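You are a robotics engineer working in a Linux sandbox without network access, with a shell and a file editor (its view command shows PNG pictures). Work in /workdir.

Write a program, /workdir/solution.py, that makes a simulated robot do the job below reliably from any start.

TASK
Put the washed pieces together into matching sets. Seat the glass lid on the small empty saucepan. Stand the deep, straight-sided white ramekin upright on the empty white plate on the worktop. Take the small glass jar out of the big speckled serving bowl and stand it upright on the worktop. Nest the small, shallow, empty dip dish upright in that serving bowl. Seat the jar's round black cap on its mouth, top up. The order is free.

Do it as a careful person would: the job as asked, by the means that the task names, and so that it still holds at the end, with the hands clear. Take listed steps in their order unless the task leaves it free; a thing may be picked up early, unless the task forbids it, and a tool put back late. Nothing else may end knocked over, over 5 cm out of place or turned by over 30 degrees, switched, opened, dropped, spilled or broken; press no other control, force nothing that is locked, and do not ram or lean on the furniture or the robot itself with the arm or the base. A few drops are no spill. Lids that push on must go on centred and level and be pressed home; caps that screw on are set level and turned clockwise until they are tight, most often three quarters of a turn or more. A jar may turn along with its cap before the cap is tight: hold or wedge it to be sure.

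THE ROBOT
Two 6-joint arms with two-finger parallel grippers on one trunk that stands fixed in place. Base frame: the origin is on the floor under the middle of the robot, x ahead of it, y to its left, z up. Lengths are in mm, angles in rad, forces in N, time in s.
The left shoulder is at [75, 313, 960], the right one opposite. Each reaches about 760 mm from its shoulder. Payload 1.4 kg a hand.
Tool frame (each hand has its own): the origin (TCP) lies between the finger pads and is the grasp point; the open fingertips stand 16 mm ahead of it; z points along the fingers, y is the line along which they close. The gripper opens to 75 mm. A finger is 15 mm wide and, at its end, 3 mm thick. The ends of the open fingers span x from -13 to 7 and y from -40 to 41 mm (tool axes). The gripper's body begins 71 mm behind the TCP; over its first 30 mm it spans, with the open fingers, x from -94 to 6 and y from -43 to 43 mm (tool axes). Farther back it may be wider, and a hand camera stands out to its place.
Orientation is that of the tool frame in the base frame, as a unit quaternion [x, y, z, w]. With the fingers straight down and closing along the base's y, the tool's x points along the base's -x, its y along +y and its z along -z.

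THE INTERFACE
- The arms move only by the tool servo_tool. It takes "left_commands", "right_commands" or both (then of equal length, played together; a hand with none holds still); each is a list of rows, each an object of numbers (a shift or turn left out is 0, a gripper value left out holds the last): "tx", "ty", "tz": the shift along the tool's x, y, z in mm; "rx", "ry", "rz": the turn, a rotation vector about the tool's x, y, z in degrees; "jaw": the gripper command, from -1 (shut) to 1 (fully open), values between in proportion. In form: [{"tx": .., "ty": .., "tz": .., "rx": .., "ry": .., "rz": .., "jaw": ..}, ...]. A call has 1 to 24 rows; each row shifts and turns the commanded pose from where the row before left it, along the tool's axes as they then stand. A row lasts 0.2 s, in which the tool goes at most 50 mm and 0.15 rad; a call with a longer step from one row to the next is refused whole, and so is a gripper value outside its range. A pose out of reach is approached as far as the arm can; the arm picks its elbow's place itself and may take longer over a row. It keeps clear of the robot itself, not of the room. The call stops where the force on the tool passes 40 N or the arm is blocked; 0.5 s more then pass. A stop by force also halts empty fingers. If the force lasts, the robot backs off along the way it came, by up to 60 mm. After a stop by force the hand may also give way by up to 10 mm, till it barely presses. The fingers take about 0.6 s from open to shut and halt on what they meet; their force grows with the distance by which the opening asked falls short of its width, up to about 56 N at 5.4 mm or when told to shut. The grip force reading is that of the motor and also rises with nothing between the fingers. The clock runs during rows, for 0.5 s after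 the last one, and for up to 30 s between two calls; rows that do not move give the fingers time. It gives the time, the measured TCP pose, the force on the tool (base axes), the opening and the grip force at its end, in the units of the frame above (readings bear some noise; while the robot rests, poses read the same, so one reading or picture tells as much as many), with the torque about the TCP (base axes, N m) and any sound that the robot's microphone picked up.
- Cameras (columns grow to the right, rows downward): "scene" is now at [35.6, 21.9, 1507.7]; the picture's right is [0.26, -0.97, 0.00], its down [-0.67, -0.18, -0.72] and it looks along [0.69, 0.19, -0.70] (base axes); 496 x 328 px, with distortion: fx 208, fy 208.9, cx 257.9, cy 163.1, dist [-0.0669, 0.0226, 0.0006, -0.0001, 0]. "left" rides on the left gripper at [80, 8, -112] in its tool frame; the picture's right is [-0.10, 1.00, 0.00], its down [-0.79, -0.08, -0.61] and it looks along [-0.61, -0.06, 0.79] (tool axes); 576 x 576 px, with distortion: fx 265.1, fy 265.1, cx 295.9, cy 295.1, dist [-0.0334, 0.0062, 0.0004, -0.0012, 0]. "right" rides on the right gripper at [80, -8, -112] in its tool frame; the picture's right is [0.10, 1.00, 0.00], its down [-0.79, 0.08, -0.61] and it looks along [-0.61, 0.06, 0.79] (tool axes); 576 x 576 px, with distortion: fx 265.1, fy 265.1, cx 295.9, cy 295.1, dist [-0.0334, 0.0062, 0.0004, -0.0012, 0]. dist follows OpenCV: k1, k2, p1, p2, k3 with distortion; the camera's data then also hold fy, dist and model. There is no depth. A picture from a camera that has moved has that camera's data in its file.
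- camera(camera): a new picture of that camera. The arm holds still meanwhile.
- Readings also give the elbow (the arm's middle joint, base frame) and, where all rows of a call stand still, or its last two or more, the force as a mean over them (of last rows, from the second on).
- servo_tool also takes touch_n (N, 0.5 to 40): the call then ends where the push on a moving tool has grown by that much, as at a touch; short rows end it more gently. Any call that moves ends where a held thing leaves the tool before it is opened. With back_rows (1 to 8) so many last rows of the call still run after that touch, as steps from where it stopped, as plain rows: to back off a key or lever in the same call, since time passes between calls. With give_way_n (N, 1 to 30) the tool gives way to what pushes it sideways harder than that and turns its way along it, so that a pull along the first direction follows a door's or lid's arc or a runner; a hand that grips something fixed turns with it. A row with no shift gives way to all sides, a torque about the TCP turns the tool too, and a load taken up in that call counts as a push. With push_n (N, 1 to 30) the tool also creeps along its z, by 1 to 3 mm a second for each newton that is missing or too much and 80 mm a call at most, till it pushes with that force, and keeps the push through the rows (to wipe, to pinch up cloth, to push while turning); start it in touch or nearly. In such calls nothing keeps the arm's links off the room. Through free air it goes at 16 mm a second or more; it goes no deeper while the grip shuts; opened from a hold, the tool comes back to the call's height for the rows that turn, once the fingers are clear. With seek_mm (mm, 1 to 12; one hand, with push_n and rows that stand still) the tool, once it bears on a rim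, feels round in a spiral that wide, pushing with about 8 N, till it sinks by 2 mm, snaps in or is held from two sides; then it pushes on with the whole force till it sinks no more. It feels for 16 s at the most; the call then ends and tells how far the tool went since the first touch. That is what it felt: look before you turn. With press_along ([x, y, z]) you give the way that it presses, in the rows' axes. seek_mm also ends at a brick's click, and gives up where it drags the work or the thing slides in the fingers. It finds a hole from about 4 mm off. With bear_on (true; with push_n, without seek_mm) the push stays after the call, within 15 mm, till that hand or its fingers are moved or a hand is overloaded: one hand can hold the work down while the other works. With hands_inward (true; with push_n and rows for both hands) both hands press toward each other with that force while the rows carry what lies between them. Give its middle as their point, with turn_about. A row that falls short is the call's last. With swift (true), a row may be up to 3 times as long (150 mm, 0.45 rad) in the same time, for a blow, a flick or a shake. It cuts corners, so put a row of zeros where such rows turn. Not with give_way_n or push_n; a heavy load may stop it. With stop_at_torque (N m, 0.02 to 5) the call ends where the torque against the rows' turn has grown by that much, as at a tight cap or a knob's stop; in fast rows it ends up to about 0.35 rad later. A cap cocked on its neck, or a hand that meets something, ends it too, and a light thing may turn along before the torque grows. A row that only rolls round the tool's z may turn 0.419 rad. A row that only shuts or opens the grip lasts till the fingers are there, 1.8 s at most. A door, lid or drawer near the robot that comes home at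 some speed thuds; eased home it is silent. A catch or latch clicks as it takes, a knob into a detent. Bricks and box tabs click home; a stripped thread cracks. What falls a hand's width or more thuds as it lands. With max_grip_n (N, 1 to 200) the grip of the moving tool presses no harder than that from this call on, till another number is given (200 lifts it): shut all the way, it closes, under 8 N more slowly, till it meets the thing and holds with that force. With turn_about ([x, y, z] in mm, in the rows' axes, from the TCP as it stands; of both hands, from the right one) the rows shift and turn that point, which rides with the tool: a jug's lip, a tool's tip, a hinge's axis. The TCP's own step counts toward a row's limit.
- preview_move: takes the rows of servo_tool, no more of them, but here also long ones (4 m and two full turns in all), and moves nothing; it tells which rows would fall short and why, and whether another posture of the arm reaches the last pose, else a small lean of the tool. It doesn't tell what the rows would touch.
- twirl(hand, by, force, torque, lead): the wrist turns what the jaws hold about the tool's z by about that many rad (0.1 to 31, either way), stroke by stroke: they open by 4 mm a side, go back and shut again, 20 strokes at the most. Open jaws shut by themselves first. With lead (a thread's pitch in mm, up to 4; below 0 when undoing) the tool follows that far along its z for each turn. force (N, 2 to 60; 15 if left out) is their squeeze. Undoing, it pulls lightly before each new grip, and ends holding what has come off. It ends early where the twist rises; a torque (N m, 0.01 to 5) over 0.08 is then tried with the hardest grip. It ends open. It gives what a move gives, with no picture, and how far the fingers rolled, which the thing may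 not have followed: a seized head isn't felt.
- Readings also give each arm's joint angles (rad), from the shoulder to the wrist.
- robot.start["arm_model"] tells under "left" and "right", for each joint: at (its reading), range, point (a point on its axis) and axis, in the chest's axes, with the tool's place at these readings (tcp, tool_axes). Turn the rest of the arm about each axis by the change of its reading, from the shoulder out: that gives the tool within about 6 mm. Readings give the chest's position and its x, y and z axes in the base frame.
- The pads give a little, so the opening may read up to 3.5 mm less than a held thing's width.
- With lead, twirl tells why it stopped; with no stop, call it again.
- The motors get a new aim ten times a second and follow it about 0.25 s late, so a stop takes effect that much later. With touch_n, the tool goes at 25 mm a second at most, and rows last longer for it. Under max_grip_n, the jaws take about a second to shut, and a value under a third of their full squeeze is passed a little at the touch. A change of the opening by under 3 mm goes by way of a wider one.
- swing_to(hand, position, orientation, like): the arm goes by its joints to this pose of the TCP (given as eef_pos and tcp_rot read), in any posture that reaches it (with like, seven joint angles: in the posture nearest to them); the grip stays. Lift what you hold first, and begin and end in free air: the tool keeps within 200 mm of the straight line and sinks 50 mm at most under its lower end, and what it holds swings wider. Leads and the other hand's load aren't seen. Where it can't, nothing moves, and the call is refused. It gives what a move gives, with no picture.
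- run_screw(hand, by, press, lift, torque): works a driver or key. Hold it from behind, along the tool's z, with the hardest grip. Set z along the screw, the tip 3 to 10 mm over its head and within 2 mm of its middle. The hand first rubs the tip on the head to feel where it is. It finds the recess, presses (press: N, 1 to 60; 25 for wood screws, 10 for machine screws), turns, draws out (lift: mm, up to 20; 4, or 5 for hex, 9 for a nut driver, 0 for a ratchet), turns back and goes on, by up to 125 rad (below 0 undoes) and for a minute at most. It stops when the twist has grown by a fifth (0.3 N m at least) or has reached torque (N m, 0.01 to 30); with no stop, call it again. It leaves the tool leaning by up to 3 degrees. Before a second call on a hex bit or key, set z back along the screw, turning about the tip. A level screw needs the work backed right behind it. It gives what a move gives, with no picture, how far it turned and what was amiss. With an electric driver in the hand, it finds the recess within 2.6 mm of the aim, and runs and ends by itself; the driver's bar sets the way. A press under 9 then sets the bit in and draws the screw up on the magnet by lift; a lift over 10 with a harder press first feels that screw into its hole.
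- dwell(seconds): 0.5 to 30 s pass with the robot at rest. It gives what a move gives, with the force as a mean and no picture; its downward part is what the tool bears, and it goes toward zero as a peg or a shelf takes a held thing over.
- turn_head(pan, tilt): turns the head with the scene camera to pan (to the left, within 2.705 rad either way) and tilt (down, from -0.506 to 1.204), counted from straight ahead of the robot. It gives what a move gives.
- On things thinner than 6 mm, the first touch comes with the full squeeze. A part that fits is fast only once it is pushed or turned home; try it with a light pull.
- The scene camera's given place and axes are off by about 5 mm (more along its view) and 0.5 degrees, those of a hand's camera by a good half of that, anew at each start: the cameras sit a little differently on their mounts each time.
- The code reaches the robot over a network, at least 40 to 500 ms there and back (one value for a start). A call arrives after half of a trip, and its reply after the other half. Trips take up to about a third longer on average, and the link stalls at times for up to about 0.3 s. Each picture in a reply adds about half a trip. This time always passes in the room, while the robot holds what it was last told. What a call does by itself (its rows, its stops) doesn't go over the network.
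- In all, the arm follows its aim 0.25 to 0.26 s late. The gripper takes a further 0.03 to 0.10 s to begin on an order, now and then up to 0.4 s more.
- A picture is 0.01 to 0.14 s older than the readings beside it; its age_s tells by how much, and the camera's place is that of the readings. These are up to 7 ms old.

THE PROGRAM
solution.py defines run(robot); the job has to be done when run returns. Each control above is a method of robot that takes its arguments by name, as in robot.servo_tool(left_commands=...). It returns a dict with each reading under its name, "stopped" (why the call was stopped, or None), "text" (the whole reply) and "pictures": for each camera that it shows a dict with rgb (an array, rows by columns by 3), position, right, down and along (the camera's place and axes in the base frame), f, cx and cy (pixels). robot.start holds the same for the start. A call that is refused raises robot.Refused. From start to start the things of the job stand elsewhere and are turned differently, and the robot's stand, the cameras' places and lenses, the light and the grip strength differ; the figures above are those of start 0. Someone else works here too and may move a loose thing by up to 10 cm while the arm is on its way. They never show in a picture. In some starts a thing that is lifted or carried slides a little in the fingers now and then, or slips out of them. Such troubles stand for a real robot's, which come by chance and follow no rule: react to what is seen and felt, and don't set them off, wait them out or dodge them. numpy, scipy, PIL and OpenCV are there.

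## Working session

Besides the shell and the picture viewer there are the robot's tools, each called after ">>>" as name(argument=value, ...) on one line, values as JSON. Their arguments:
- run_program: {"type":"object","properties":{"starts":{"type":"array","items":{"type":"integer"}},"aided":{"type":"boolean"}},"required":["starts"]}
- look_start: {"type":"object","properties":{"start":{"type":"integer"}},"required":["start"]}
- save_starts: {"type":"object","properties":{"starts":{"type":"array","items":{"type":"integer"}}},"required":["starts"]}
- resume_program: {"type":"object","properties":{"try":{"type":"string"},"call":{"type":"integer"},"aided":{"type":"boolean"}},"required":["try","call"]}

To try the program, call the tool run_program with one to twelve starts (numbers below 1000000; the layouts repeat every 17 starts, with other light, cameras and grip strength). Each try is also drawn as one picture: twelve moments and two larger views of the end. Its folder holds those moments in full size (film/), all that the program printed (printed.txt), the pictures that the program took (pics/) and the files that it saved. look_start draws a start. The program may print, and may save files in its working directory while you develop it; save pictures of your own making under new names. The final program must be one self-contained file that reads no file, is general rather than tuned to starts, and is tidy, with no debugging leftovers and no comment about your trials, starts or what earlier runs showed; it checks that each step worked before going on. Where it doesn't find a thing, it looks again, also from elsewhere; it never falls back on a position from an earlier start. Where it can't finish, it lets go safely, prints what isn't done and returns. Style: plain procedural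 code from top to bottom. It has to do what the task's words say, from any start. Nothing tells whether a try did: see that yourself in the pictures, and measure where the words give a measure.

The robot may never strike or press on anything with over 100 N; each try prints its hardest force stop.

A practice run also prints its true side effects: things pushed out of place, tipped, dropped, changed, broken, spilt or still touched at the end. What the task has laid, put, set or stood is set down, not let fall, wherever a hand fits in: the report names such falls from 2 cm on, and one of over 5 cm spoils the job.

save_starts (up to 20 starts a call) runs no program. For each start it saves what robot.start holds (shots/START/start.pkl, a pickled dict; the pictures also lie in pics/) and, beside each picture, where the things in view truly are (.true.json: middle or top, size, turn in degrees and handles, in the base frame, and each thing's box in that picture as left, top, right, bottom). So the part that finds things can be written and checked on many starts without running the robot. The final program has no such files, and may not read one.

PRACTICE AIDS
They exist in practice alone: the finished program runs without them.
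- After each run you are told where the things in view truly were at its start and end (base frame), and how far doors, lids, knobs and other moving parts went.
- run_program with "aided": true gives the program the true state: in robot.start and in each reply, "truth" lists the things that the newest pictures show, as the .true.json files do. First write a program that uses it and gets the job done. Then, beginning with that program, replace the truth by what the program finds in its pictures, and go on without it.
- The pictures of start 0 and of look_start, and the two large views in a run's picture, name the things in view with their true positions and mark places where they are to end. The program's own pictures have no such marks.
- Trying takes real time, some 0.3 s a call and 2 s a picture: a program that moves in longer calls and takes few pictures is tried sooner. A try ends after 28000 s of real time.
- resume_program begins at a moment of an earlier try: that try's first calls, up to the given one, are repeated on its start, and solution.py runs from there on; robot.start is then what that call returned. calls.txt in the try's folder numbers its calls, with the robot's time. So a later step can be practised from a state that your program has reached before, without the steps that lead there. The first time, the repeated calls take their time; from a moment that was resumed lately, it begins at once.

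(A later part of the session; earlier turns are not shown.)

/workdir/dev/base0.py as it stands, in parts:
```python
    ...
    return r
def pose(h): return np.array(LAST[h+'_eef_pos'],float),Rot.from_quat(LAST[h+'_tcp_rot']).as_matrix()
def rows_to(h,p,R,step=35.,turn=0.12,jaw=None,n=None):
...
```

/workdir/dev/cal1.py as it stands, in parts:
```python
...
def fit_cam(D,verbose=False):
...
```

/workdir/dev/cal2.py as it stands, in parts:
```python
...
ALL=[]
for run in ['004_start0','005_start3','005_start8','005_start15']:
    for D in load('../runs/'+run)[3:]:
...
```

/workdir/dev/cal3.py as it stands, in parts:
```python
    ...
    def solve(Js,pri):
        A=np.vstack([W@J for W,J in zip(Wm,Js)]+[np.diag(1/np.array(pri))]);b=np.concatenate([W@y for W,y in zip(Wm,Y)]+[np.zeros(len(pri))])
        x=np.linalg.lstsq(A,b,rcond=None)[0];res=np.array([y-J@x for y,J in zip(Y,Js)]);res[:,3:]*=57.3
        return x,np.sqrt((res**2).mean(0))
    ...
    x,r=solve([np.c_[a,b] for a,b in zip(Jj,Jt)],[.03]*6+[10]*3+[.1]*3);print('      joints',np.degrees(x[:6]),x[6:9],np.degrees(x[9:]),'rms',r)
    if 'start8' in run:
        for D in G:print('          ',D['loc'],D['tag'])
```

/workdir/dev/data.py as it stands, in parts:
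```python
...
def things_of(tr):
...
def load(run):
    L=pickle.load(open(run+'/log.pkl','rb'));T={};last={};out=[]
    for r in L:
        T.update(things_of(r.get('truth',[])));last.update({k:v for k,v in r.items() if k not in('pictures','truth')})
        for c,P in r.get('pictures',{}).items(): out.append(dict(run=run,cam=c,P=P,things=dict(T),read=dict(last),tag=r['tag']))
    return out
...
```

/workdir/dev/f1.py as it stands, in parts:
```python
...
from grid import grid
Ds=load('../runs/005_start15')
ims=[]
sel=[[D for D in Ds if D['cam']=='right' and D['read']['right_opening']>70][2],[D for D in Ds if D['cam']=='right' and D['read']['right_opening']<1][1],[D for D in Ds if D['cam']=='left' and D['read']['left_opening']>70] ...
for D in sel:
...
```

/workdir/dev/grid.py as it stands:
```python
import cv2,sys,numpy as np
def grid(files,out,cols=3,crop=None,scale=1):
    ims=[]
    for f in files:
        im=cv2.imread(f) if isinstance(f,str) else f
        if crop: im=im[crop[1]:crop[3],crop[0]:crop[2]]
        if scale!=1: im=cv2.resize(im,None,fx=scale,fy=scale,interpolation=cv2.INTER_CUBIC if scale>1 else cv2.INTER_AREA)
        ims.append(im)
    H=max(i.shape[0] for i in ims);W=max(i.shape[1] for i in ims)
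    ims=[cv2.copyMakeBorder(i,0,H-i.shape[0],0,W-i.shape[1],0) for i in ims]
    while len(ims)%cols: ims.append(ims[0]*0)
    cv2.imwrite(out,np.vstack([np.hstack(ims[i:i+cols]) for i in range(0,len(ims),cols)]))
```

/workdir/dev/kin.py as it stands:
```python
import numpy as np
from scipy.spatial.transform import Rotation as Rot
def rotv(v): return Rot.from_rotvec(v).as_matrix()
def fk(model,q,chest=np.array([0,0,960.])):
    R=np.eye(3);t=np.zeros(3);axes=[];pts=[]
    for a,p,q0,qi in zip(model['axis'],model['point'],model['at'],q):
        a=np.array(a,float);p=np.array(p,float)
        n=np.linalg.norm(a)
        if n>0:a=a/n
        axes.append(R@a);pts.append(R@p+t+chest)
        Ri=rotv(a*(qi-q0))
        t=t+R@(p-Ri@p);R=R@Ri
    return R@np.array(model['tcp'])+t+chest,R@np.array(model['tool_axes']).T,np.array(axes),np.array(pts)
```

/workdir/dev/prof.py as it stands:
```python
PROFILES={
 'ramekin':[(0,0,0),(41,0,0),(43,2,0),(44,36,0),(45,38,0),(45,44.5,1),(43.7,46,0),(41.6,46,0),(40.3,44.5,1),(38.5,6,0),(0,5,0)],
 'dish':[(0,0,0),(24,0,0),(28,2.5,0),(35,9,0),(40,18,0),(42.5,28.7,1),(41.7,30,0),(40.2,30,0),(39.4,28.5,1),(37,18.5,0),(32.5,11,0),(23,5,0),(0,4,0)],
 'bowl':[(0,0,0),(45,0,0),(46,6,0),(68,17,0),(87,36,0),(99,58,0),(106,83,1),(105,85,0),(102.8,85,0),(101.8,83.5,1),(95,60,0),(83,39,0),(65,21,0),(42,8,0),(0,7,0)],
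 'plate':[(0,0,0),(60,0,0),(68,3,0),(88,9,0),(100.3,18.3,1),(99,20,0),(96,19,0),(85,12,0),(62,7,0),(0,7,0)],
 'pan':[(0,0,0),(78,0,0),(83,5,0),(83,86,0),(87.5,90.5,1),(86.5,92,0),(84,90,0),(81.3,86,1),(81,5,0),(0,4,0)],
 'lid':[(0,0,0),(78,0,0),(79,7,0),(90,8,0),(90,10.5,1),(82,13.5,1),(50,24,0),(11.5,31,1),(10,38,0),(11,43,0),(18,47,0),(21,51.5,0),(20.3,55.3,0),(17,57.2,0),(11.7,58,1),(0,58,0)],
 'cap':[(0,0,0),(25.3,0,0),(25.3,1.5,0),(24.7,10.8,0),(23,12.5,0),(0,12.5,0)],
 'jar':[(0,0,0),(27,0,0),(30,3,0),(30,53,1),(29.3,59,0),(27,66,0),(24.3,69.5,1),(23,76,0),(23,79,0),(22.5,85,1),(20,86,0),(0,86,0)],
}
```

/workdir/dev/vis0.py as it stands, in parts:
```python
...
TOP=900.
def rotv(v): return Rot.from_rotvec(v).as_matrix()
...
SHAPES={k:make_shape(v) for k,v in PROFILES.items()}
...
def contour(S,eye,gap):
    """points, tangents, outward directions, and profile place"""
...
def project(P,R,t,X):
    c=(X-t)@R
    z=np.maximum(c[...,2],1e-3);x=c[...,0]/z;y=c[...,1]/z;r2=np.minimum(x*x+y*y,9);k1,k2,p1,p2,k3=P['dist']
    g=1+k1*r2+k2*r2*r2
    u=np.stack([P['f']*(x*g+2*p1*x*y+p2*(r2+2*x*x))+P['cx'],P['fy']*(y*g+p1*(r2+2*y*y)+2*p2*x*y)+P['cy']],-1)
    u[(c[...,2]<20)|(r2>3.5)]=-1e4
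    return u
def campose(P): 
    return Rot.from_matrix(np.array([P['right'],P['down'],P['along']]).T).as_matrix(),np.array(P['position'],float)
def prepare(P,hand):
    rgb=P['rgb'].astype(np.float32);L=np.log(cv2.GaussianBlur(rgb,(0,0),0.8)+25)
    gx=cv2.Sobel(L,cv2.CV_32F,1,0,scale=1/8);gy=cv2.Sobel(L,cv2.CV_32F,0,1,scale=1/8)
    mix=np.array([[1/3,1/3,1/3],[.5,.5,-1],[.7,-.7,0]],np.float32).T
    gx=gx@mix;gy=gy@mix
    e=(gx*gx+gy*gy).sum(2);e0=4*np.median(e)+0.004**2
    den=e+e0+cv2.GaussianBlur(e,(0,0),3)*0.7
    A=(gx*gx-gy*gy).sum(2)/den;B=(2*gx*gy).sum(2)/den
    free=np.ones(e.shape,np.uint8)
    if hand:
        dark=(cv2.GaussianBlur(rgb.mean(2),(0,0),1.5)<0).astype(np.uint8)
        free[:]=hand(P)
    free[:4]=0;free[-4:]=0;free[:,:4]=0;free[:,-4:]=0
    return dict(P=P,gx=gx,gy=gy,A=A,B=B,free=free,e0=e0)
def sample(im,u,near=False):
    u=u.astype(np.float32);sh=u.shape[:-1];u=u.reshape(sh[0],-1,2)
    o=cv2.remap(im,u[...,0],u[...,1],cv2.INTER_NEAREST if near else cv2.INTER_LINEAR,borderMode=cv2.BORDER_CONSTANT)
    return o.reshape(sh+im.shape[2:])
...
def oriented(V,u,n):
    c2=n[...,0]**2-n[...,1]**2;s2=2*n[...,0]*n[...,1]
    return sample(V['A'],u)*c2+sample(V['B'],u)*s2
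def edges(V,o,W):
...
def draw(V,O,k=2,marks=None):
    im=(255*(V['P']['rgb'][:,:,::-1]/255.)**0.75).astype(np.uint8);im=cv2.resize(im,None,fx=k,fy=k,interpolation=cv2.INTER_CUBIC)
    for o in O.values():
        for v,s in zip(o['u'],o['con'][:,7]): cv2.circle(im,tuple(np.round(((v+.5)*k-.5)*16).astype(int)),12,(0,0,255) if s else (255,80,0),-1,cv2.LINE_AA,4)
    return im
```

View /tmp/a.png

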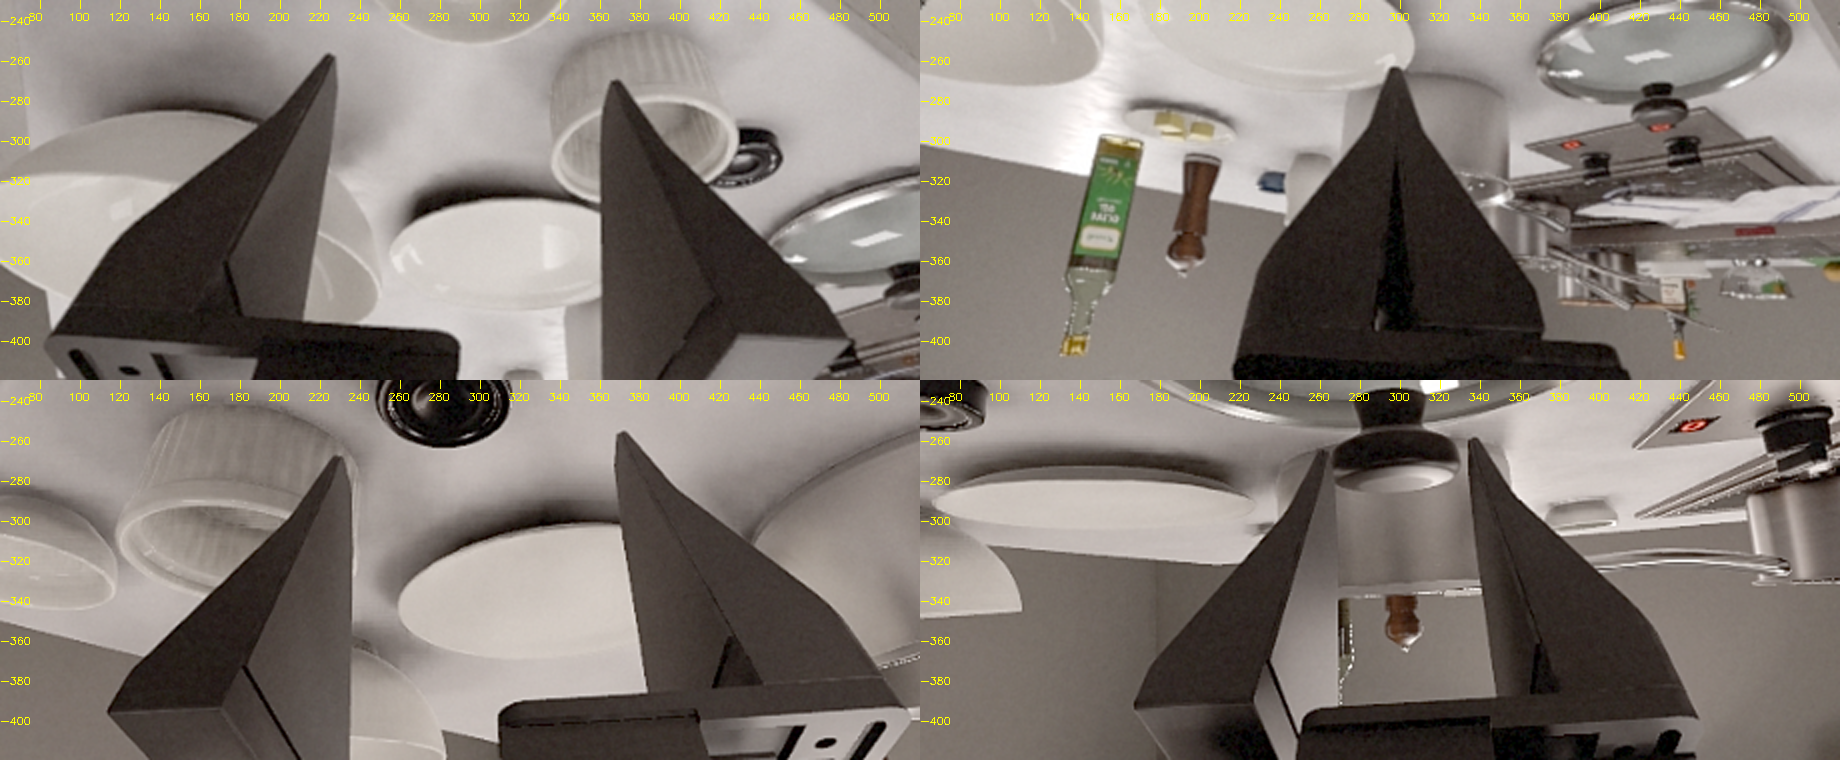

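```bash
cd /workdir/dev; python3 - <<'E'
s=open('vis0.py').read()
s=s.replace("L=np.log(cv2.GaussianBlur(rgb,(0,0),0.8)+25)","L=cv2.GaussianBlur(rgb,(0,0),0.8);lev=cv2.GaussianBlur(rgb.mean(2),(0,0),8)[...,None]+25")
s=s.replace("gx=gx@mix;gy=gy@mix","gx=gx@mix/lev;gy=gy@mix/lev")
open('vis0.py','w').write(s)
E
cat > f2.py <<'E'
from data import *
from grid import grid
from scipy.optimize import least_squares
np.set_printoptions(precision=1,suppress=True,linewidth=200)
Ds=[D for run in ['004_start0','005_start3','005_start8','005_start15'] for D in load('../runs/'+run) if D['cam']!='scene']
for s in range(17):
    d=pickle.load(open(f'../shots/{s}/start.pkl','rb'))
    if s not in(0,3,8,15):
        for h in('left','right'):Ds.append(dict(run=str(s),cam=h,P=d['pictures'][h],read=d))
M={}
for h in('left','right'):
    Rs=[];ts=[]
    for D in Ds:
        if D['cam']==h:
            Rt=Rot.from_quat(D['read'][h+'_tcp_rot']).as_matrix();R,t=campose(D['P']);Rs.append(Rt.T@R);ts.append(Rt.T@(t-D['read'][h+'_eef_pos']))
    M[h]=(Rot.from_matrix(Rs).mean().as_matrix(),np.mean(ts,0));print(h,np.round(M[h][0].T,4).tolist(),M[h][1],np.std(ts,0))
P=Ds[0]['P']
def tri(side,a,b):
    f=lambda v:np.r_[project(P,*M['right'],np.array([[v[0],side*(37.5+v[1]),v[2]]]))[0]-a,project(P,*M['right'],np.array([[v[0],side*v[1],v[2]]]))[0]-b]
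    return least_squares(f,[0,0,0]).x
def onplane(side,a):
    v=least_squares(lambda v:project(P,*M['right'],np.array([[v[0],side*37.5,v[1]]]))[0]-a,[0,0]).x;return [v[0],0,v[1]]
A=[tri(-1,(222,258),(295,263)),tri(-1,(203,287),(284,292)),tri(-1,(115,352),(230,358)),tri(-1,(90,388),(222,393))]
B=[tri(1,(370,271),(300,264)),tri(1,(392,303),(311,295)),tri(1,(466,376),(364,371))]
I=[[-7,0,10],[-48,0,-42]]
T=[[1,0,16],[1,2.5,16]]
LINES=[(-1,np.array(A)),(1,np.array(B)),(-1,np.array(I,float)),(1,np.array(I,float)),(-1,np.array(T,float)),(1,np.array(T,float))]
print(LINES)
off0=np.cumsum([0]+[l.size for _,l in LINES]);N=off0[-1]
keys=sorted(set((D['run'],D['cam']) for D in Ds));MX={k:np.zeros(6) for k in keys}
for D in Ds:D['V']=prepare(D['P'],None)
L0=np.concatenate([l.ravel() for _,l in LINES]);LX=L0.copy()
def pts(D):
    h=D['cam'];m=1 if h=='right' else -1;op=D['read'][h+'_opening'];x=MX[D['run'],h];R=rotv(x[3:])@M[h][0];t=M[h][1]+x[:3]
    X=[];Tn=[];W=[]
    for j,(side,l) in enumerate(LINES):
        if j>=2 and op<20:continue
        l=LX[off0[j]:off0[j+1]].reshape(-1,3);sg=np.array([1,side*m,1.])
        for i in range(len(l)-1):
            for s in (np.linspace(.12,.88,10) if j<4 else [.4,.5,.6]):
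                X.append(((1-s)*l[i]+s*l[i+1]+[0,op/2,0])*sg);Tn.append((l[i+1]-l[i])*sg/np.linalg.norm(l[i+1]-l[i]));W.append((off0[j]+3*i,s,sg))
    X=np.array(X);u=project(P,R,t,X);tu=project(P,R,t,X+.1*np.array(Tn))-u;tu/=np.linalg.norm(tu,axis=1)[:,None];n=np.c_[tu[:,1],-tu[:,0]]
    g=np.stack([((project(P,R,t,X+0.1*e)-u)*n).sum(1)*10 for e in np.eye(3)],1)
    J=np.zeros((len(X),N))
    for k,(o,s,sg) in enumerate(W):J[k,o:o+3]=g[k]*sg*(1-s);J[k,o+3:o+6]=g[k]*sg*s
    return dict(u=u,n=n,con=np.ones((len(u),8))),J,-np.c_[g,np.cross(X-t,g)]
for sig in[8,6,5,4,3,2,2,1.5,1,1,1,.8]:
    K=N+6*len(keys);pr=np.r_[[1/3.**2]*N,np.tile(1/np.r_[[1.7]*3,[.004]*3]**2,len(keys))]
    for j in(2,3,4,5):pr[off0[j]+1]=100
    for j in(2,3):pr[off0[j]+4]=100
    H=np.diag(pr);b=-pr*np.r_[LX-L0,np.concatenate([MX[k] for k in keys])];rs=[]
    for D in Ds:
        o,J,Jc=pts(D);off,s,_=edges(D['V'],o,16);k=s**2*np.exp(-.5*(off/sig)**2);tot=k.sum(1);y=(k*off).sum(1)/(tot+1e-9);w=tot/(tot+.1)*.2/(1 if D['run'].isdigit() else 6)
        F=np.zeros((len(y),K));F[:,:N]=J;i=N+6*keys.index((D['run'],D['cam']));F[:,i:i+6]=Jc
        H+=F.T@(F*w[:,None]);b+=F.T@(w*y);rs.append((np.sqrt((w*y*y).sum()/w.sum()),(tot>.1).mean()))
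    dx=np.linalg.solve(H,b);LX+=dx[:N]
    for i,k in enumerate(keys):MX[k]+=dx[N+6*i:N+6*i+6]
print(np.mean(rs,0))
for j,(s,l) in enumerate(LINES):print(s,np.round(LX[off0[j]:off0[j+1]].reshape(-1,3),1).tolist())
Z=np.array([np.r_[v[:3],np.degrees(v[3:])] for v in MX.values()]);print(Z.mean(0),Z.std(0),np.abs(Z).max(0));print(Z[:8])
grid([draw(D['V'],{0:pts(D)[0]},2)[460:840,120:1040] for D in [Ds[i] for i in(3,30,50,60,-1,-4)]],'/tmp/a.png',2)
E
python3 f2.py
```

```text
left [[-0.0978, 0.9952, 0.0003], [-0.787, -0.0771, -0.6121], [-0.6091, -0.0601, 0.7908]] [  79.8    7.9 -112.1] [0.5 0.4 0.3]
right [[0.0974, 0.9952, 0.0001], [-0.7871, 0.0771, -0.6119], [-0.609, 0.0595, 0.7909]] [  80.3   -7.8 -111.4] [0.6 0.8 0.3]
[(-1, array([[  9.3,   1.4,   7.5],
       [  4.9,   6.1, -12.3],
       [  7.9,  22.8, -54.8],
       [  8.8,  22.4, -68.5]])), (1, array([[  8.9,   1.3,   7.7],
       [  8.5,   6. , -17.9],
       [  6.8,  23. , -55.5]])), (-1, array([[ -7.,   0.,  10.],
       [-48.,   0., -42.]])), (1, array([[ -7.,   0.,  10.],
       [-48.,   0., -42.]])), (-1, array([[ 1. ,  0. , 16. ],
       [ 1. ,  2.5, 16. ]])), (1, array([[ 1. ,  0. , 16. ],
       [ 1. ,  2.5, 16. ]]))]
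[0.4 0.9]
-1 [[8.7, 2.1, 7.7], [7.7, 6.6, -14.2], [8.0, 22.0, -51.6], [6.4, 23.2, -68.2]]
1 [[8.0, 1.9, 7.8], [8.6, 5.6, -15.8], [8.2, 22.8, -55.6]]
-1 [[-9.0, -0.0, 11.3], [-43.9, 0.0, -44.6]]
1 [[-9.8, -0.0, 11.9], [-47.2, 0.0, -42.5]]
-1 [[4.6, 0.0, 18.0], [4.2, 3.1, 17.8]]
1 [[3.9, -0.0, 17.8], [4.1, 2.2, 17.9]]
[-0.1  0.  -0.1 -0.  -0.   0. ] [1.9 1.5 2.1 0.1 0.1 0.1] [4.7 3.4 5.  0.2 0.1 0.1]
[[-1.5 -0.5  0.9 -0.   0.   0. ]
 [-2.4  2.9  1.  -0.1 -0.1 -0.1]
 [-0.5 -1.9  1.1 -0.   0.1  0. ]
 [-0.5 -0.1  1.6  0.1  0.  -0.1]
 [-1.2  0.8  5.  -0.1  0.1 -0.1]
 [ 0.8  1.4 -0.1 -0.1 -0.1 -0. ]
 [-2.8 -2.1 -0.6  0.1 -0.1  0. ]
 [-0.1 -0.2 -2.3 -0.  -0.   0. ]]
```

View /tmp/a.png

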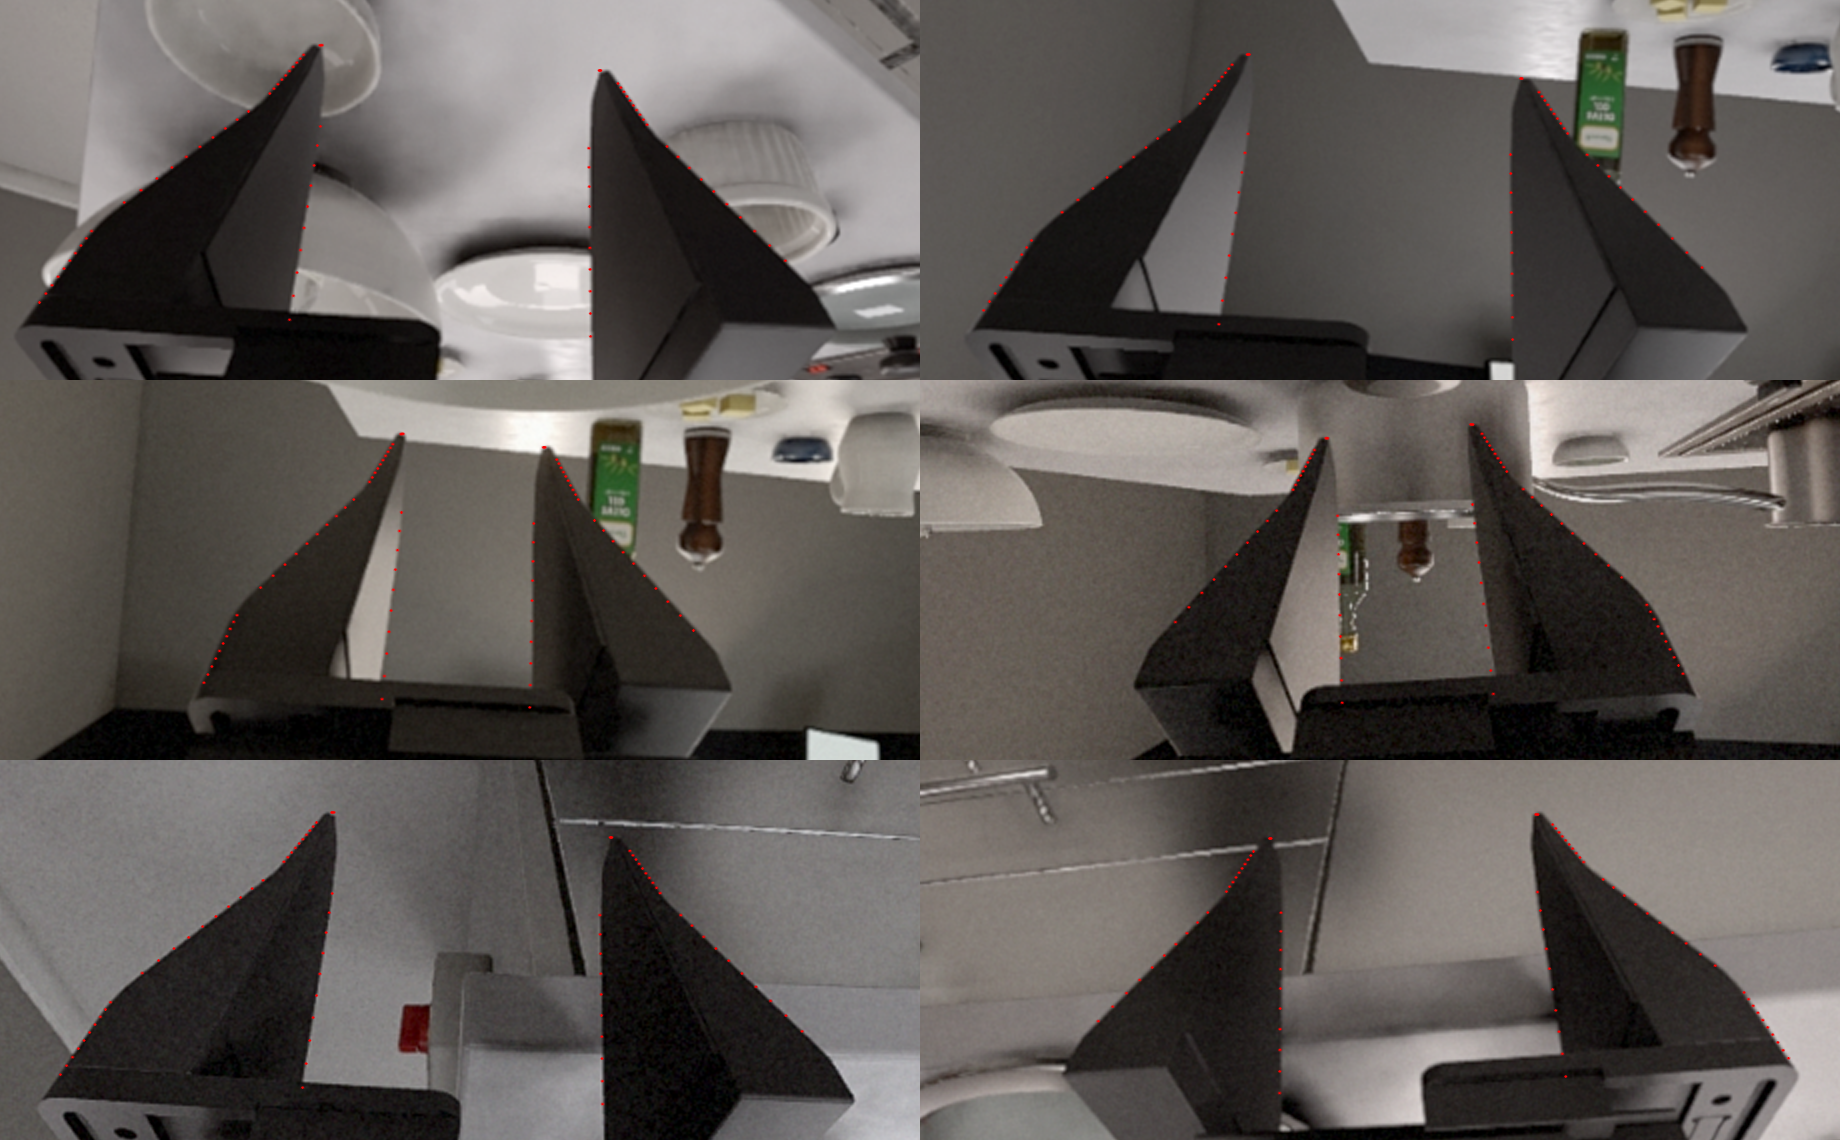

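```bash
cd /workdir/dev; cat > prof.py <<'E'
PROFILES={
 'ramekin':[(0,0,0),(41.3,0,0),(42.7,2,0),(43.8,36,0),(45,37.3,0),(45,44.8,1),(43.9,46,0),(41.6,46,0),(40.6,44.7,1),(38.5,6,0),(0,5,0)],
 'dish':[(0,0,0),(24,0,0),(27.5,3,0),(35.2,10,0),(39.3,16.5,0),(42.4,28.8,1),(41.7,30,0),(40.3,30,0),(39.6,28.8,1),(36.5,17.5,0),(32.5,11.5,0),(23,5,0),(0,4,0)],
 'bowl':[(0,0,0),(39,0,0),(46.5,5,0),(70.3,20.4,0),(87.8,38,0),(100.9,61,0),(105.8,83.5,1),(105,85,0),(103.2,85,0),(102.3,83.8,1),(96.5,61,0),(84,40,0),(67,23,0),(42,8,0),(0,7,0)],
 'plate':[(0,0,0),(60,0,0),(69,3.5,0),(86,9.2,0),(100.2,18.6,1),(99.2,20,0),(96,19,0),(85,12.5,0),(62,7,0),(0,7,0)],
 'pan':[(0,0,0),(75,0,0),(81,2.5,0),(84,9,0),(84,88,0),(87.5,92.3,1),(86.3,93.7,0),(84,91,0),(82,87,1),(81.5,5,0),(0,4,0)],
 'lid':[(0,0,0),(78,0,0),(79,7,0),(89.5,7.2,0),(89.9,10.5,1),(82,13.7,1),(50,23.5,0),(11.5,31.5,1),(9.5,37.5,0),(11,43.5,0),(18.8,47.7,0),(20.7,52,0),(20.2,55.2,0),(17,57.3,0),(12,58,1),(0,58,0)],
 'cap':[(0,0,0),(25.2,0,0),(24.7,11,0),(23,12.5,0),(0,12.5,0)],
 'jar':[(0,0,0),(27.5,0,0),(30,4,0),(30,53,1),(29.7,58,0),(27,65,0),(24.2,70,1),(22.8,76,0),(23,80,0),(22.2,85.2,1),(20,86,0),(0,86,0)],
}
E
python3 cal1.py >/dev/null; python3 ringmap.py; python3 cal3.py | grep -v pic
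```

```text
4_start0 left 11 rigid [ 1.9 -1.8 -3. ] [ 1.2 -3.7 -1. ] rms [2.2 3.4 4.  0.2 0.1 0.2]
      joints [-0.5 -1.3  1.  -0.4  0.1  0.3] [-0.1 -3.9  0.9] [ 1.7 -3.  -0.3] rms [1.9 3.4 3.6 0.2 0.1 0.2]
4_start0 right 10 rigid [-1.4  1.   1.6] [ 1.1 -0.9 -3.2] rms [0.7 0.7 0.8 0.1 0.3 0.3]
      joints [ 0.4 -0.3  0.3 -0.4 -0.1 -0.3] [-1.1 -0.8  2.1] [ 1.5 -0.5 -2.5] rms [0.7 0.8 0.7 0.1 0.2 0.3]
_start15 left 8 rigid [-0.3  5.1  6.8] [0.1 5.3 0.9] rms [3.6 5.6 4.7 1.7 1.6 1.3]
      joints [-1.6  2.4 -2.4  5.4 -1.  -0.1] [-3.5 -0.5 10.1] [0.2 0.4 2.1] rms [2.7 3.4 3.5 0.6 0.2 0.4]
_start15 right 11 rigid [ 0.9  3.6 -0.5] [-0.  -2.3  0.1] rms [2.5 2.5 2.7 0.6 0.7 0.5]
      joints [ 0.3 -1.6  2.  -2.6 -0.2  0.5] [ 1.1  1.1 -0.9] [ 0.2 -0.3 -0.1] rms [1.8 2.5 2.4 0.1 0.2 0.2]
5_start3 left 4 rigid [-0.8  4.1 10.2] [0.2 1.6 0.5] rms [2.5 1.  1.4 0.1 0.1 0.5]
      joints [-0.1  0.1  0.5 -0.4 -0.1 -0.2] [-2.4  3.3  8.3] [0.2 1.4 0.3] rms [2.4 0.6 1.2 0.1 0.1 0.5]
5_start3 right 12 rigid [1.6 1.5 2.6] [ 0.6  1.7 -1.6] rms [1.8 3.4 2.6 0.7 0.5 0.4]
      joints [ 0.7  1.2 -1.1  1.8  1.  -0.7] [1.2 1.  2.1] [ 0.2  0.  -0.5] rms [1.4 2.8 2.  0.2 0.2 0.3]
5_start8 left 8 rigid [-1.2 -5.9 -0.4] [ 0.1  0.2 -1.9] rms [1.6 0.9 2.4 0.4 0.2 0.3]
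      joints [ 0.1  0.7 -0.2  0.4  0.4  0.5] [-2.2 -4.7 -3.2] [ 0.4 -0.6 -1.5] rms [1.4 0.7 1.6 0.2 0.2 0.4]
5_start8 right 12 rigid [ 2.8 -2.7 -4.6] [-0.6 -1.2 -0.6] rms [2.4 2.4 2.  0.4 0.5 0.5]
      joints [-0.3 -1.1  1.2 -1.2 -0.8 -0.3] [ 1.9 -1.2 -3.4] [-0.1 -0.1 -0.5] rms [2.2 2.3 1.6 0.3 0.2 0.4]
```

View /tmp/a.png

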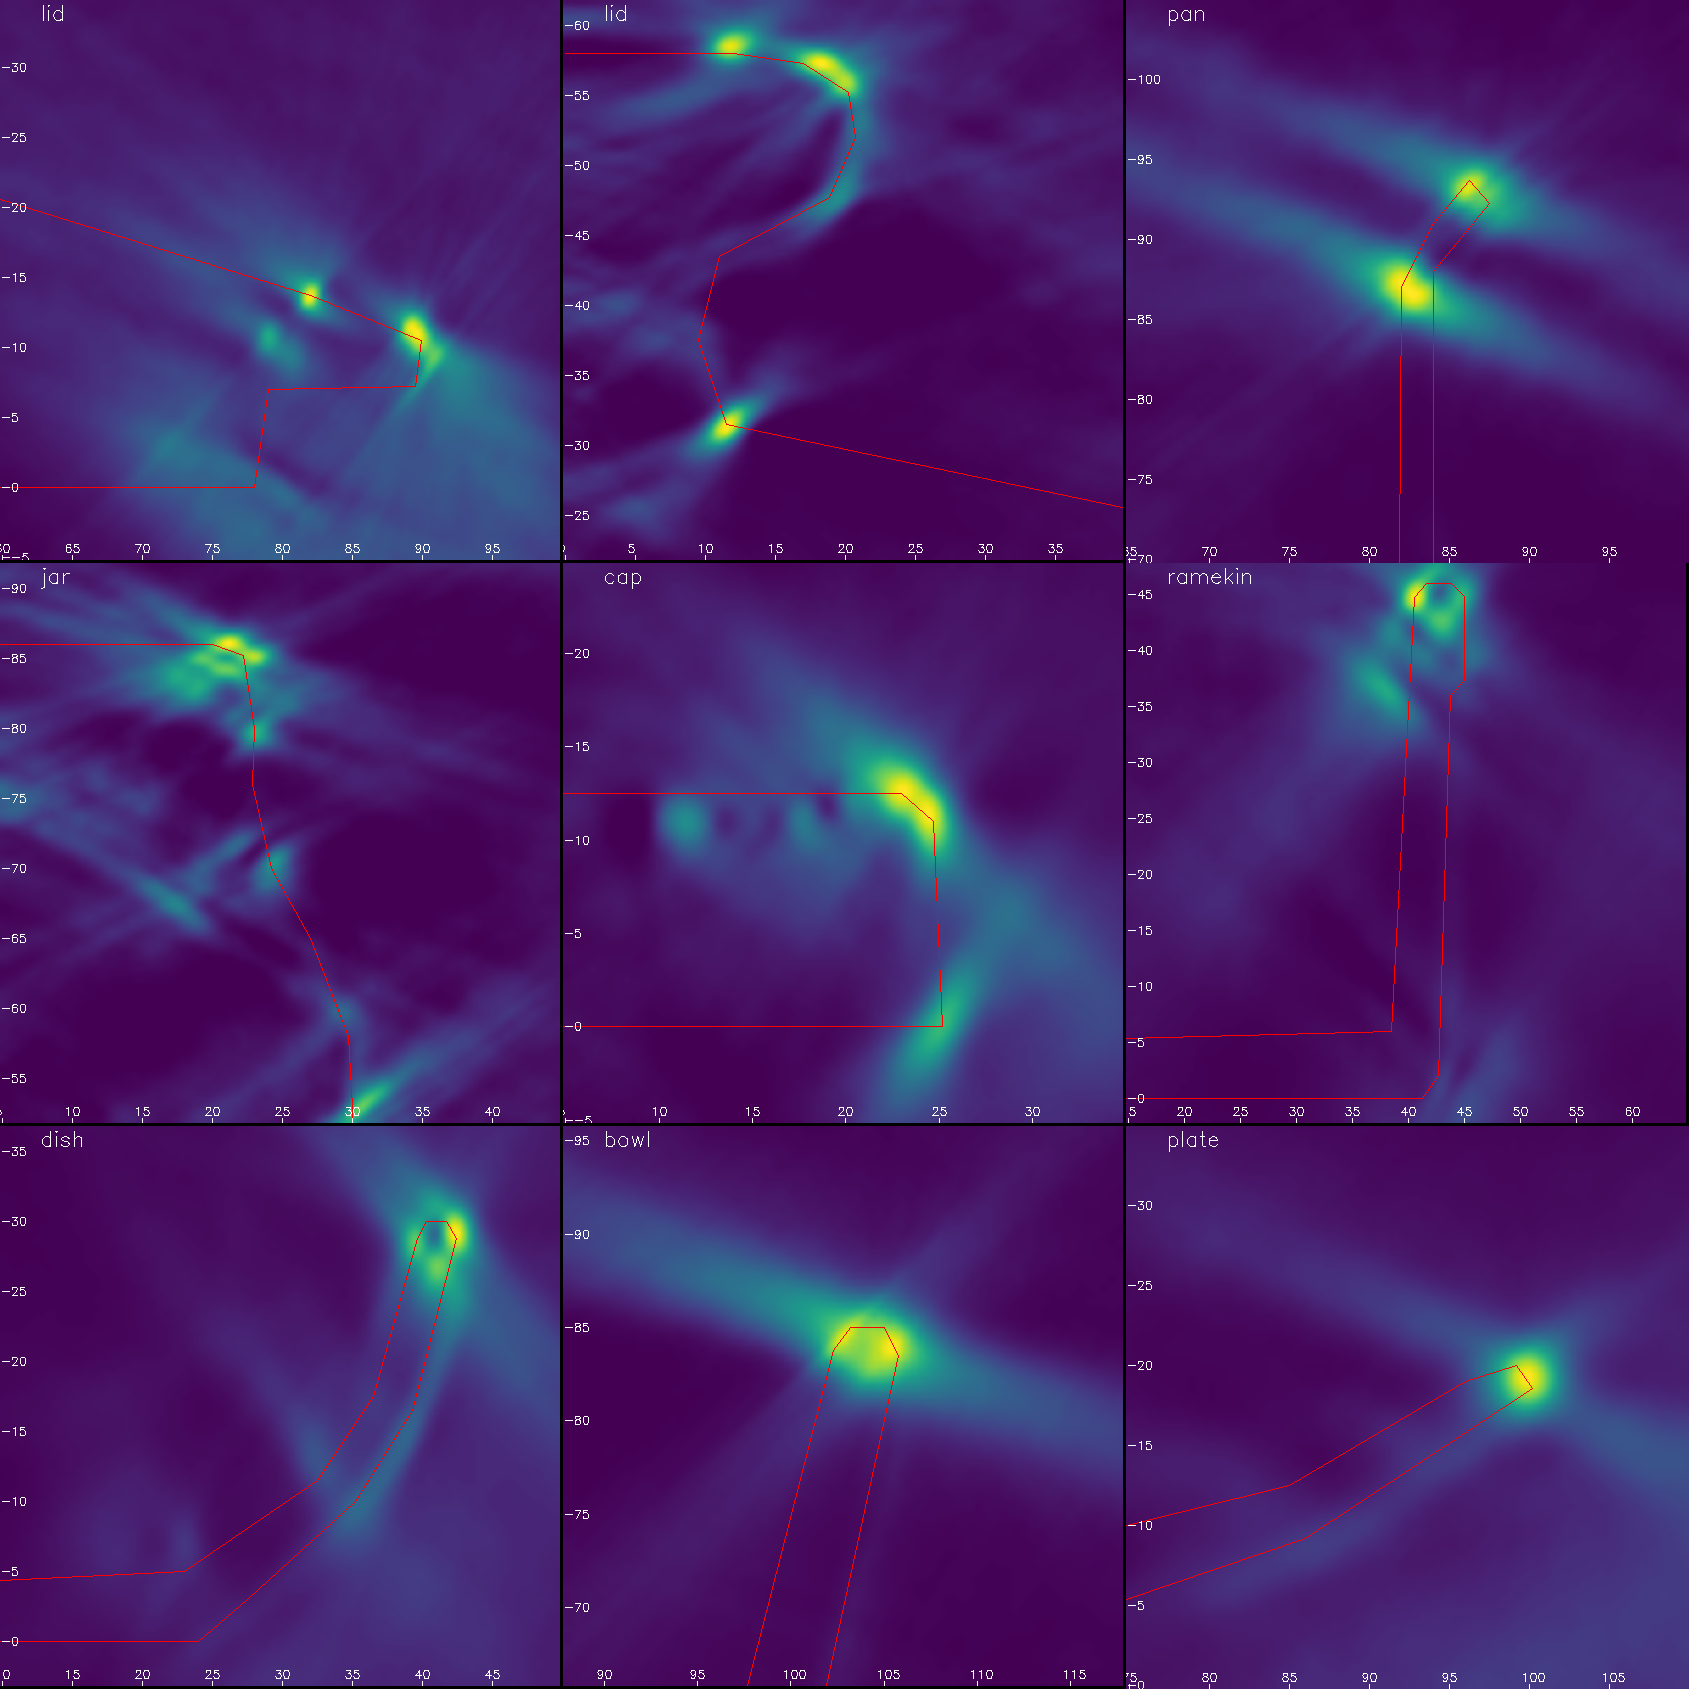

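```bash
cd /workdir/dev; sed -i "s/if 'start8' in run:/if h=='left' and('start0' in run or 'start15' in run):/" cal3.py; python3 cal3.py | grep pic
cat > det1.py <<'E'
from data import *
from grid import grid
import time
np.set_printoptions(precision=2,suppress=True,linewidth=200)
def scoremap(V,R,t,k,xs,ys,z=TOP,tile=12):
    P=V['P'];out=np.zeros((len(xs),len(ys)));S=SHAPES[k]
    for i in range(0,len(xs),tile):
        for j in range(0,len(ys),tile):
            G=np.stack(np.meshgrid(xs[i:i+tile],ys[j:j+tile],[z],indexing='ij'),-1)[:,:,0];c=G.mean((0,1))
            con=contour(S,t-c,max(S['R']/7,3*np.linalg.norm(t-c)/P['f']*0.6))
            u0=project(P,R,t,con[:,:3]+c);tu=project(P,R,t,con[:,:3]+c+.1*con[:,3:6])-u0;ln=np.linalg.norm(tu,axis=1)+1e-9
            n=np.c_[tu[:,1],-tu[:,0]]/ln[:,None];w=ln/ln.sum()
            u=project(P,R,t,G.reshape(-1,1,3)+con[:,:3])
            out[i:i+tile,j:j+tile]=((oriented(V,u,n[None])*sample(V['free'],u,True))@w).reshape(G.shape[:2])
    return out
if __name__=='__main__':
  for s in range(17):
    d=pickle.load(open(f'../shots/{s}/start.pkl','rb'));import json
    T=things_of(json.load(open(f'../shots/{s}/pics/000_scene.true.json'))['things'])
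    P=d['pictures']['scene'];V=prepare(P,None);R,t=campose(P);xs=np.arange(280,850,4.);ys=np.arange(-640,560,4.);line=f'{s:2d} '
    t0=time.time()
    for k in SHAPES:
        m=scoremap(V,R,t,k,xs,ys,TOP+7*(k=='jar'),25)
        if k not in T: line+=f'{k} - | ';continue
        near=np.hypot(xs[:,None]-T[k][0][0],ys[None]-T[k][0][1])<22
        a=m[near].max();m2=np.where(near,0,m);i,j=np.unravel_index(m2.argmax(),m.shape);o=min(T,key=lambda q:np.hypot(T[q][0][0]-xs[i],T[q][0][1]-ys[j]));dd=np.hypot(T[o][0][0]-xs[i],T[o][0][1]-ys[j])
        line+=f"{k} {a:.2f}/{m2.max():.2f}{o[:2] if dd<40 else '  '}{'!' if m2.max()>a else ' '}| "
    print(line,round(time.time()-t0,1))
E
python3 det1.py
```

```text
           [-2.3 -6.5 -6.   1.1 -3.7 -1.1] pic lid
           [-1.5 -6.6 -1.6  1.3 -3.8 -0.9] pic lid
           [ -6.6  -6.6 -10.1   1.1  -3.6  -0.6] pic lid
           [-2.3 -8.1 -6.2  1.2 -3.7 -0.9] pic lid
           [-3.7 -0.8 -7.9  1.4 -3.8 -1. ] pic small saucepan lid
           [-4.2 -0.4 -7.1  1.5 -3.8 -0.9] pic small saucepan lid
           [ -9.4  -0.1 -11.3   1.5  -3.7  -0.8] pic small saucepan lid
           [ -9.1   1.2 -11.9   1.2  -3.7  -0.9] pic small saucepan lid
           [-9.1  2.2 -9.5  1.1 -3.5 -1.5] pic small saucepan
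           [-7.4  2.3 -8.7  1.1 -3.6 -1.4] pic small saucepan
           [ -6.1  -5.9 -11.5   0.9  -3.3  -0.8] pic side plate
           [ 9.6  8.3 11.5 -0.2  5.9  0.8] pic lid
           [ 9.8 10.3 10.4 -0.2  5.8  0.8] pic lid
           [-2.6 17.3 14.1 -5.   3.5  0.6] pic ramekin
           [20.1 -7.8 15.   4.9  3.7  1.4] pic ramekin
           [ 5.9 -1.3 10.7  0.3  5.6  0.8] pic small saucepan lid
           [13.3 -0.4 15.7  0.6  5.7  0.9] pic small saucepan lid
           [14.9  0.4 16.3  0.3  5.7  0.7] pic small saucepan lid
           [13.4  4.2 20.7  1.1  5.9  1. ] pic small saucepan
 0 ramekin 0.38/0.36di | dish 0.53/0.51ra | bowl 0.61/0.30   | plate 0.63/0.41   | pan 0.38/0.41  !| lid 0.36/0.32pl | cap 0.77/0.50   | jar 0.27/0.28  !|  2.1
 1 ramekin 0.42/0.28   | dish 0.12/0.48ra!| bowl 0.53/0.29   | plate 0.56/0.47   | pan 0.39/0.39   | lid 0.30/0.25pl | cap 0.76/0.38di | jar 0.28/0.29  !|  2.1
 2 ramekin 0.40/0.36di | dish 0.44/0.53ra!| bowl 0.53/0.32   | plate 0.60/0.47   | pan 0.46/0.39   | lid 0.34/0.31li | cap 0.79/0.49   | jar 0.24/0.27  !|  2.1
 3 ramekin 0.37/0.36   | dish 0.15/0.48ra!| bowl 0.50/0.29   | plate 0.64/0.48   | pan 0.38/0.40  !| lid 0.34/0.29   | cap 0.78/0.45   | jar 0.24/0.26  !|  2.1
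 4 ramekin 0.41/0.28   | dish 0.29/0.50ra!| bowl 0.57/0.26ja | plate 0.54/0.48   | pan 0.46/0.39   | lid 0.31/0.27pl | cap 0.75/0.40   | jar 0.26/0.29  !|  2.2
 5 ramekin 0.35/0.34   | dish 0.40/0.46ra!| bowl 0.47/0.27   | plate 0.59/0.45   | pan 0.36/0.38  !| lid 0.34/0.26ja | cap 0.76/0.42   | jar 0.32/0.30   |  2.1
 6 ramekin 0.34/0.34di!| dish 0.51/0.48ra | bowl 0.45/0.32ja | plate 0.51/0.43pl | pan 0.38/0.36   | lid 0.33/0.27   | cap 0.78/0.45   | jar 0.28/0.27ca |  2.3
 7 ramekin 0.38/0.25li | dish 0.21/0.44ra!| bowl 0.47/0.26ja | plate 0.54/0.48   | pan 0.37/0.36   | lid 0.31/0.23ja | cap 0.76/0.35   | jar 0.26/0.25   |  2.3
 8 ramekin 0.41/0.23   | dish 0.35/0.50ra!| bowl 0.53/0.26   | plate 0.49/0.52  !| pan 0.39/0.35   | lid 0.31/0.23pl | cap 0.74/0.35   | jar 0.24/0.24   |  2.4
 9 ramekin 0.47/0.35di | dish 0.48/0.47ra | bowl 0.56/0.27ja | plate 0.66/0.49   | pan 0.41/0.37   | lid 0.35/0.25ja | cap 0.79/0.40ra | jar 0.29/0.29   |  2.5
10 ramekin 0.36/0.30   | dish 0.18/0.53ra!| bowl 0.40/0.39ja | plate 0.64/0.47   | pan 0.39/0.39  !| lid 0.40/0.28   | cap 0.78/0.44li | jar 0.20/0.24ja!|  2.5
11 ramekin 0.42/0.32di | dish 0.51/0.50ra | bowl 0.51/0.30   | plate 0.58/0.49   | pan 0.44/0.39   | lid 0.40/0.26ja | cap 0.74/0.40ra | jar 0.32/0.24ra |  2.5
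12 ramekin 0.36/0.31di | dish 0.48/0.49ra!| bowl 0.50/0.29   | plate 0.58/0.45   | pan 0.37/0.38  !| lid 0.33/0.23ja | cap 0.76/0.35ra | jar 0.24/0.28  !|  2.2
13 ramekin 0.39/0.28   | dish 0.14/0.53ra!| bowl 0.50/0.29   | plate 0.63/0.44   | pan 0.39/0.43  !| lid 0.32/0.26ja | cap 0.79/0.45   | jar 0.28/0.27   |  2.1
14 ramekin 0.36/0.28   | dish 0.29/0.51ra!| bowl 0.51/0.25   | plate 0.45/0.39   | pan 0.40/0.35   | lid 0.31/0.25   | cap 0.74/0.39   | jar 0.24/0.26  !|  2.2
15 ramekin 0.42/0.33di | dish 0.55/0.52ra | bowl 0.56/0.28   | plate 0.59/0.52   | pan 0.43/0.35   | lid 0.24/0.27ja!| cap 0.73/0.37   | jar 0.30/0.29   |  2.2
16 ramekin 0.31/0.30di | dish 0.40/0.44ra!| bowl 0.47/0.27   | plate 0.53/0.47   | pan 0.42/0.36   | lid 0.30/0.24ja | cap 0.75/0.40   | jar 0.25/0.25  !|  2.2
```

```bash
cd /workdir/dev; cat > g1.py <<'E'
from cal1 import *
ims=[]
def box(x,y,z):
    import itertools
    c=np.array(list(itertools.product(x,y,z)),float);return [(c[i],c[j]) for i in range(8) for j in range(i) if (c[i]!=c[j]).sum()==1]
for run in['005_start8','005_start3']:
    D=[D for D in load('../runs/'+run) if D['tag']=='pic hand' and D['cam']=='right'][0];fit_cam(D)
    rd=D['read'];Rt=Rot.from_quat(rd['left_tcp_rot']).as_matrix();p=np.array(rd['left_eef_pos'])
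    e={'005_start8':[-1.3,-3.5,-2,.2,0,-2],'005_start3':[3,3,11,.2,1.6,.5]}[run];p=p+Rt@e[:3];Rt=Rt@rotv(np.radians(e[3:]))
    k=3.2;im=(255*(D['P']['rgb'][:,:,::-1]/255.)**0.5).astype(np.uint8);im=cv2.resize(im,None,fx=k,fy=k,interpolation=cv2.INTER_CUBIC)
    Rc=np.array([[-0.0978,0.9952,0.0003],[-0.787,-0.0771,-0.6121],[-0.6091,-0.0601,0.7908]]).T
    segs=box((-94,6),(-43,43),(-101,-71))+[(Rc@a+[80,8,-112],Rc@b+[80,8,-112]) for a,b in box((-12,12),(-12,12),(-26,-2))]+[(np.array([-44,0,-71.]),np.array([-44,0,-166.]))]
    for s in(-1,1):segs+=[(np.array(a)*[1,s,1],np.array(b)*[1,s,1]) for a,b in[((7,37.5,16),(7,37.5,-70)),((-9,37.5,12),(-46,37.5,-43)),((7,37.5,16),(-9,37.5,12))]]
    segs+=[(np.array([-15,0,-112.]),np.array([90,8,-123.]))]
    for a,b in segs:
        u=project(D['P'],D['R'],D['t'],np.array([a,b])@Rt.T+p);u=((u+.5)*k).astype(int);cv2.line(im,tuple(u[0]),tuple(u[1]),(0,255,0),1)
    ims.append(im[int(90*k):int(400*k),int(296*k):])
grid(ims,'/tmp/a.png',2)
E
python3 g1.py
```

```text
(no output)
```

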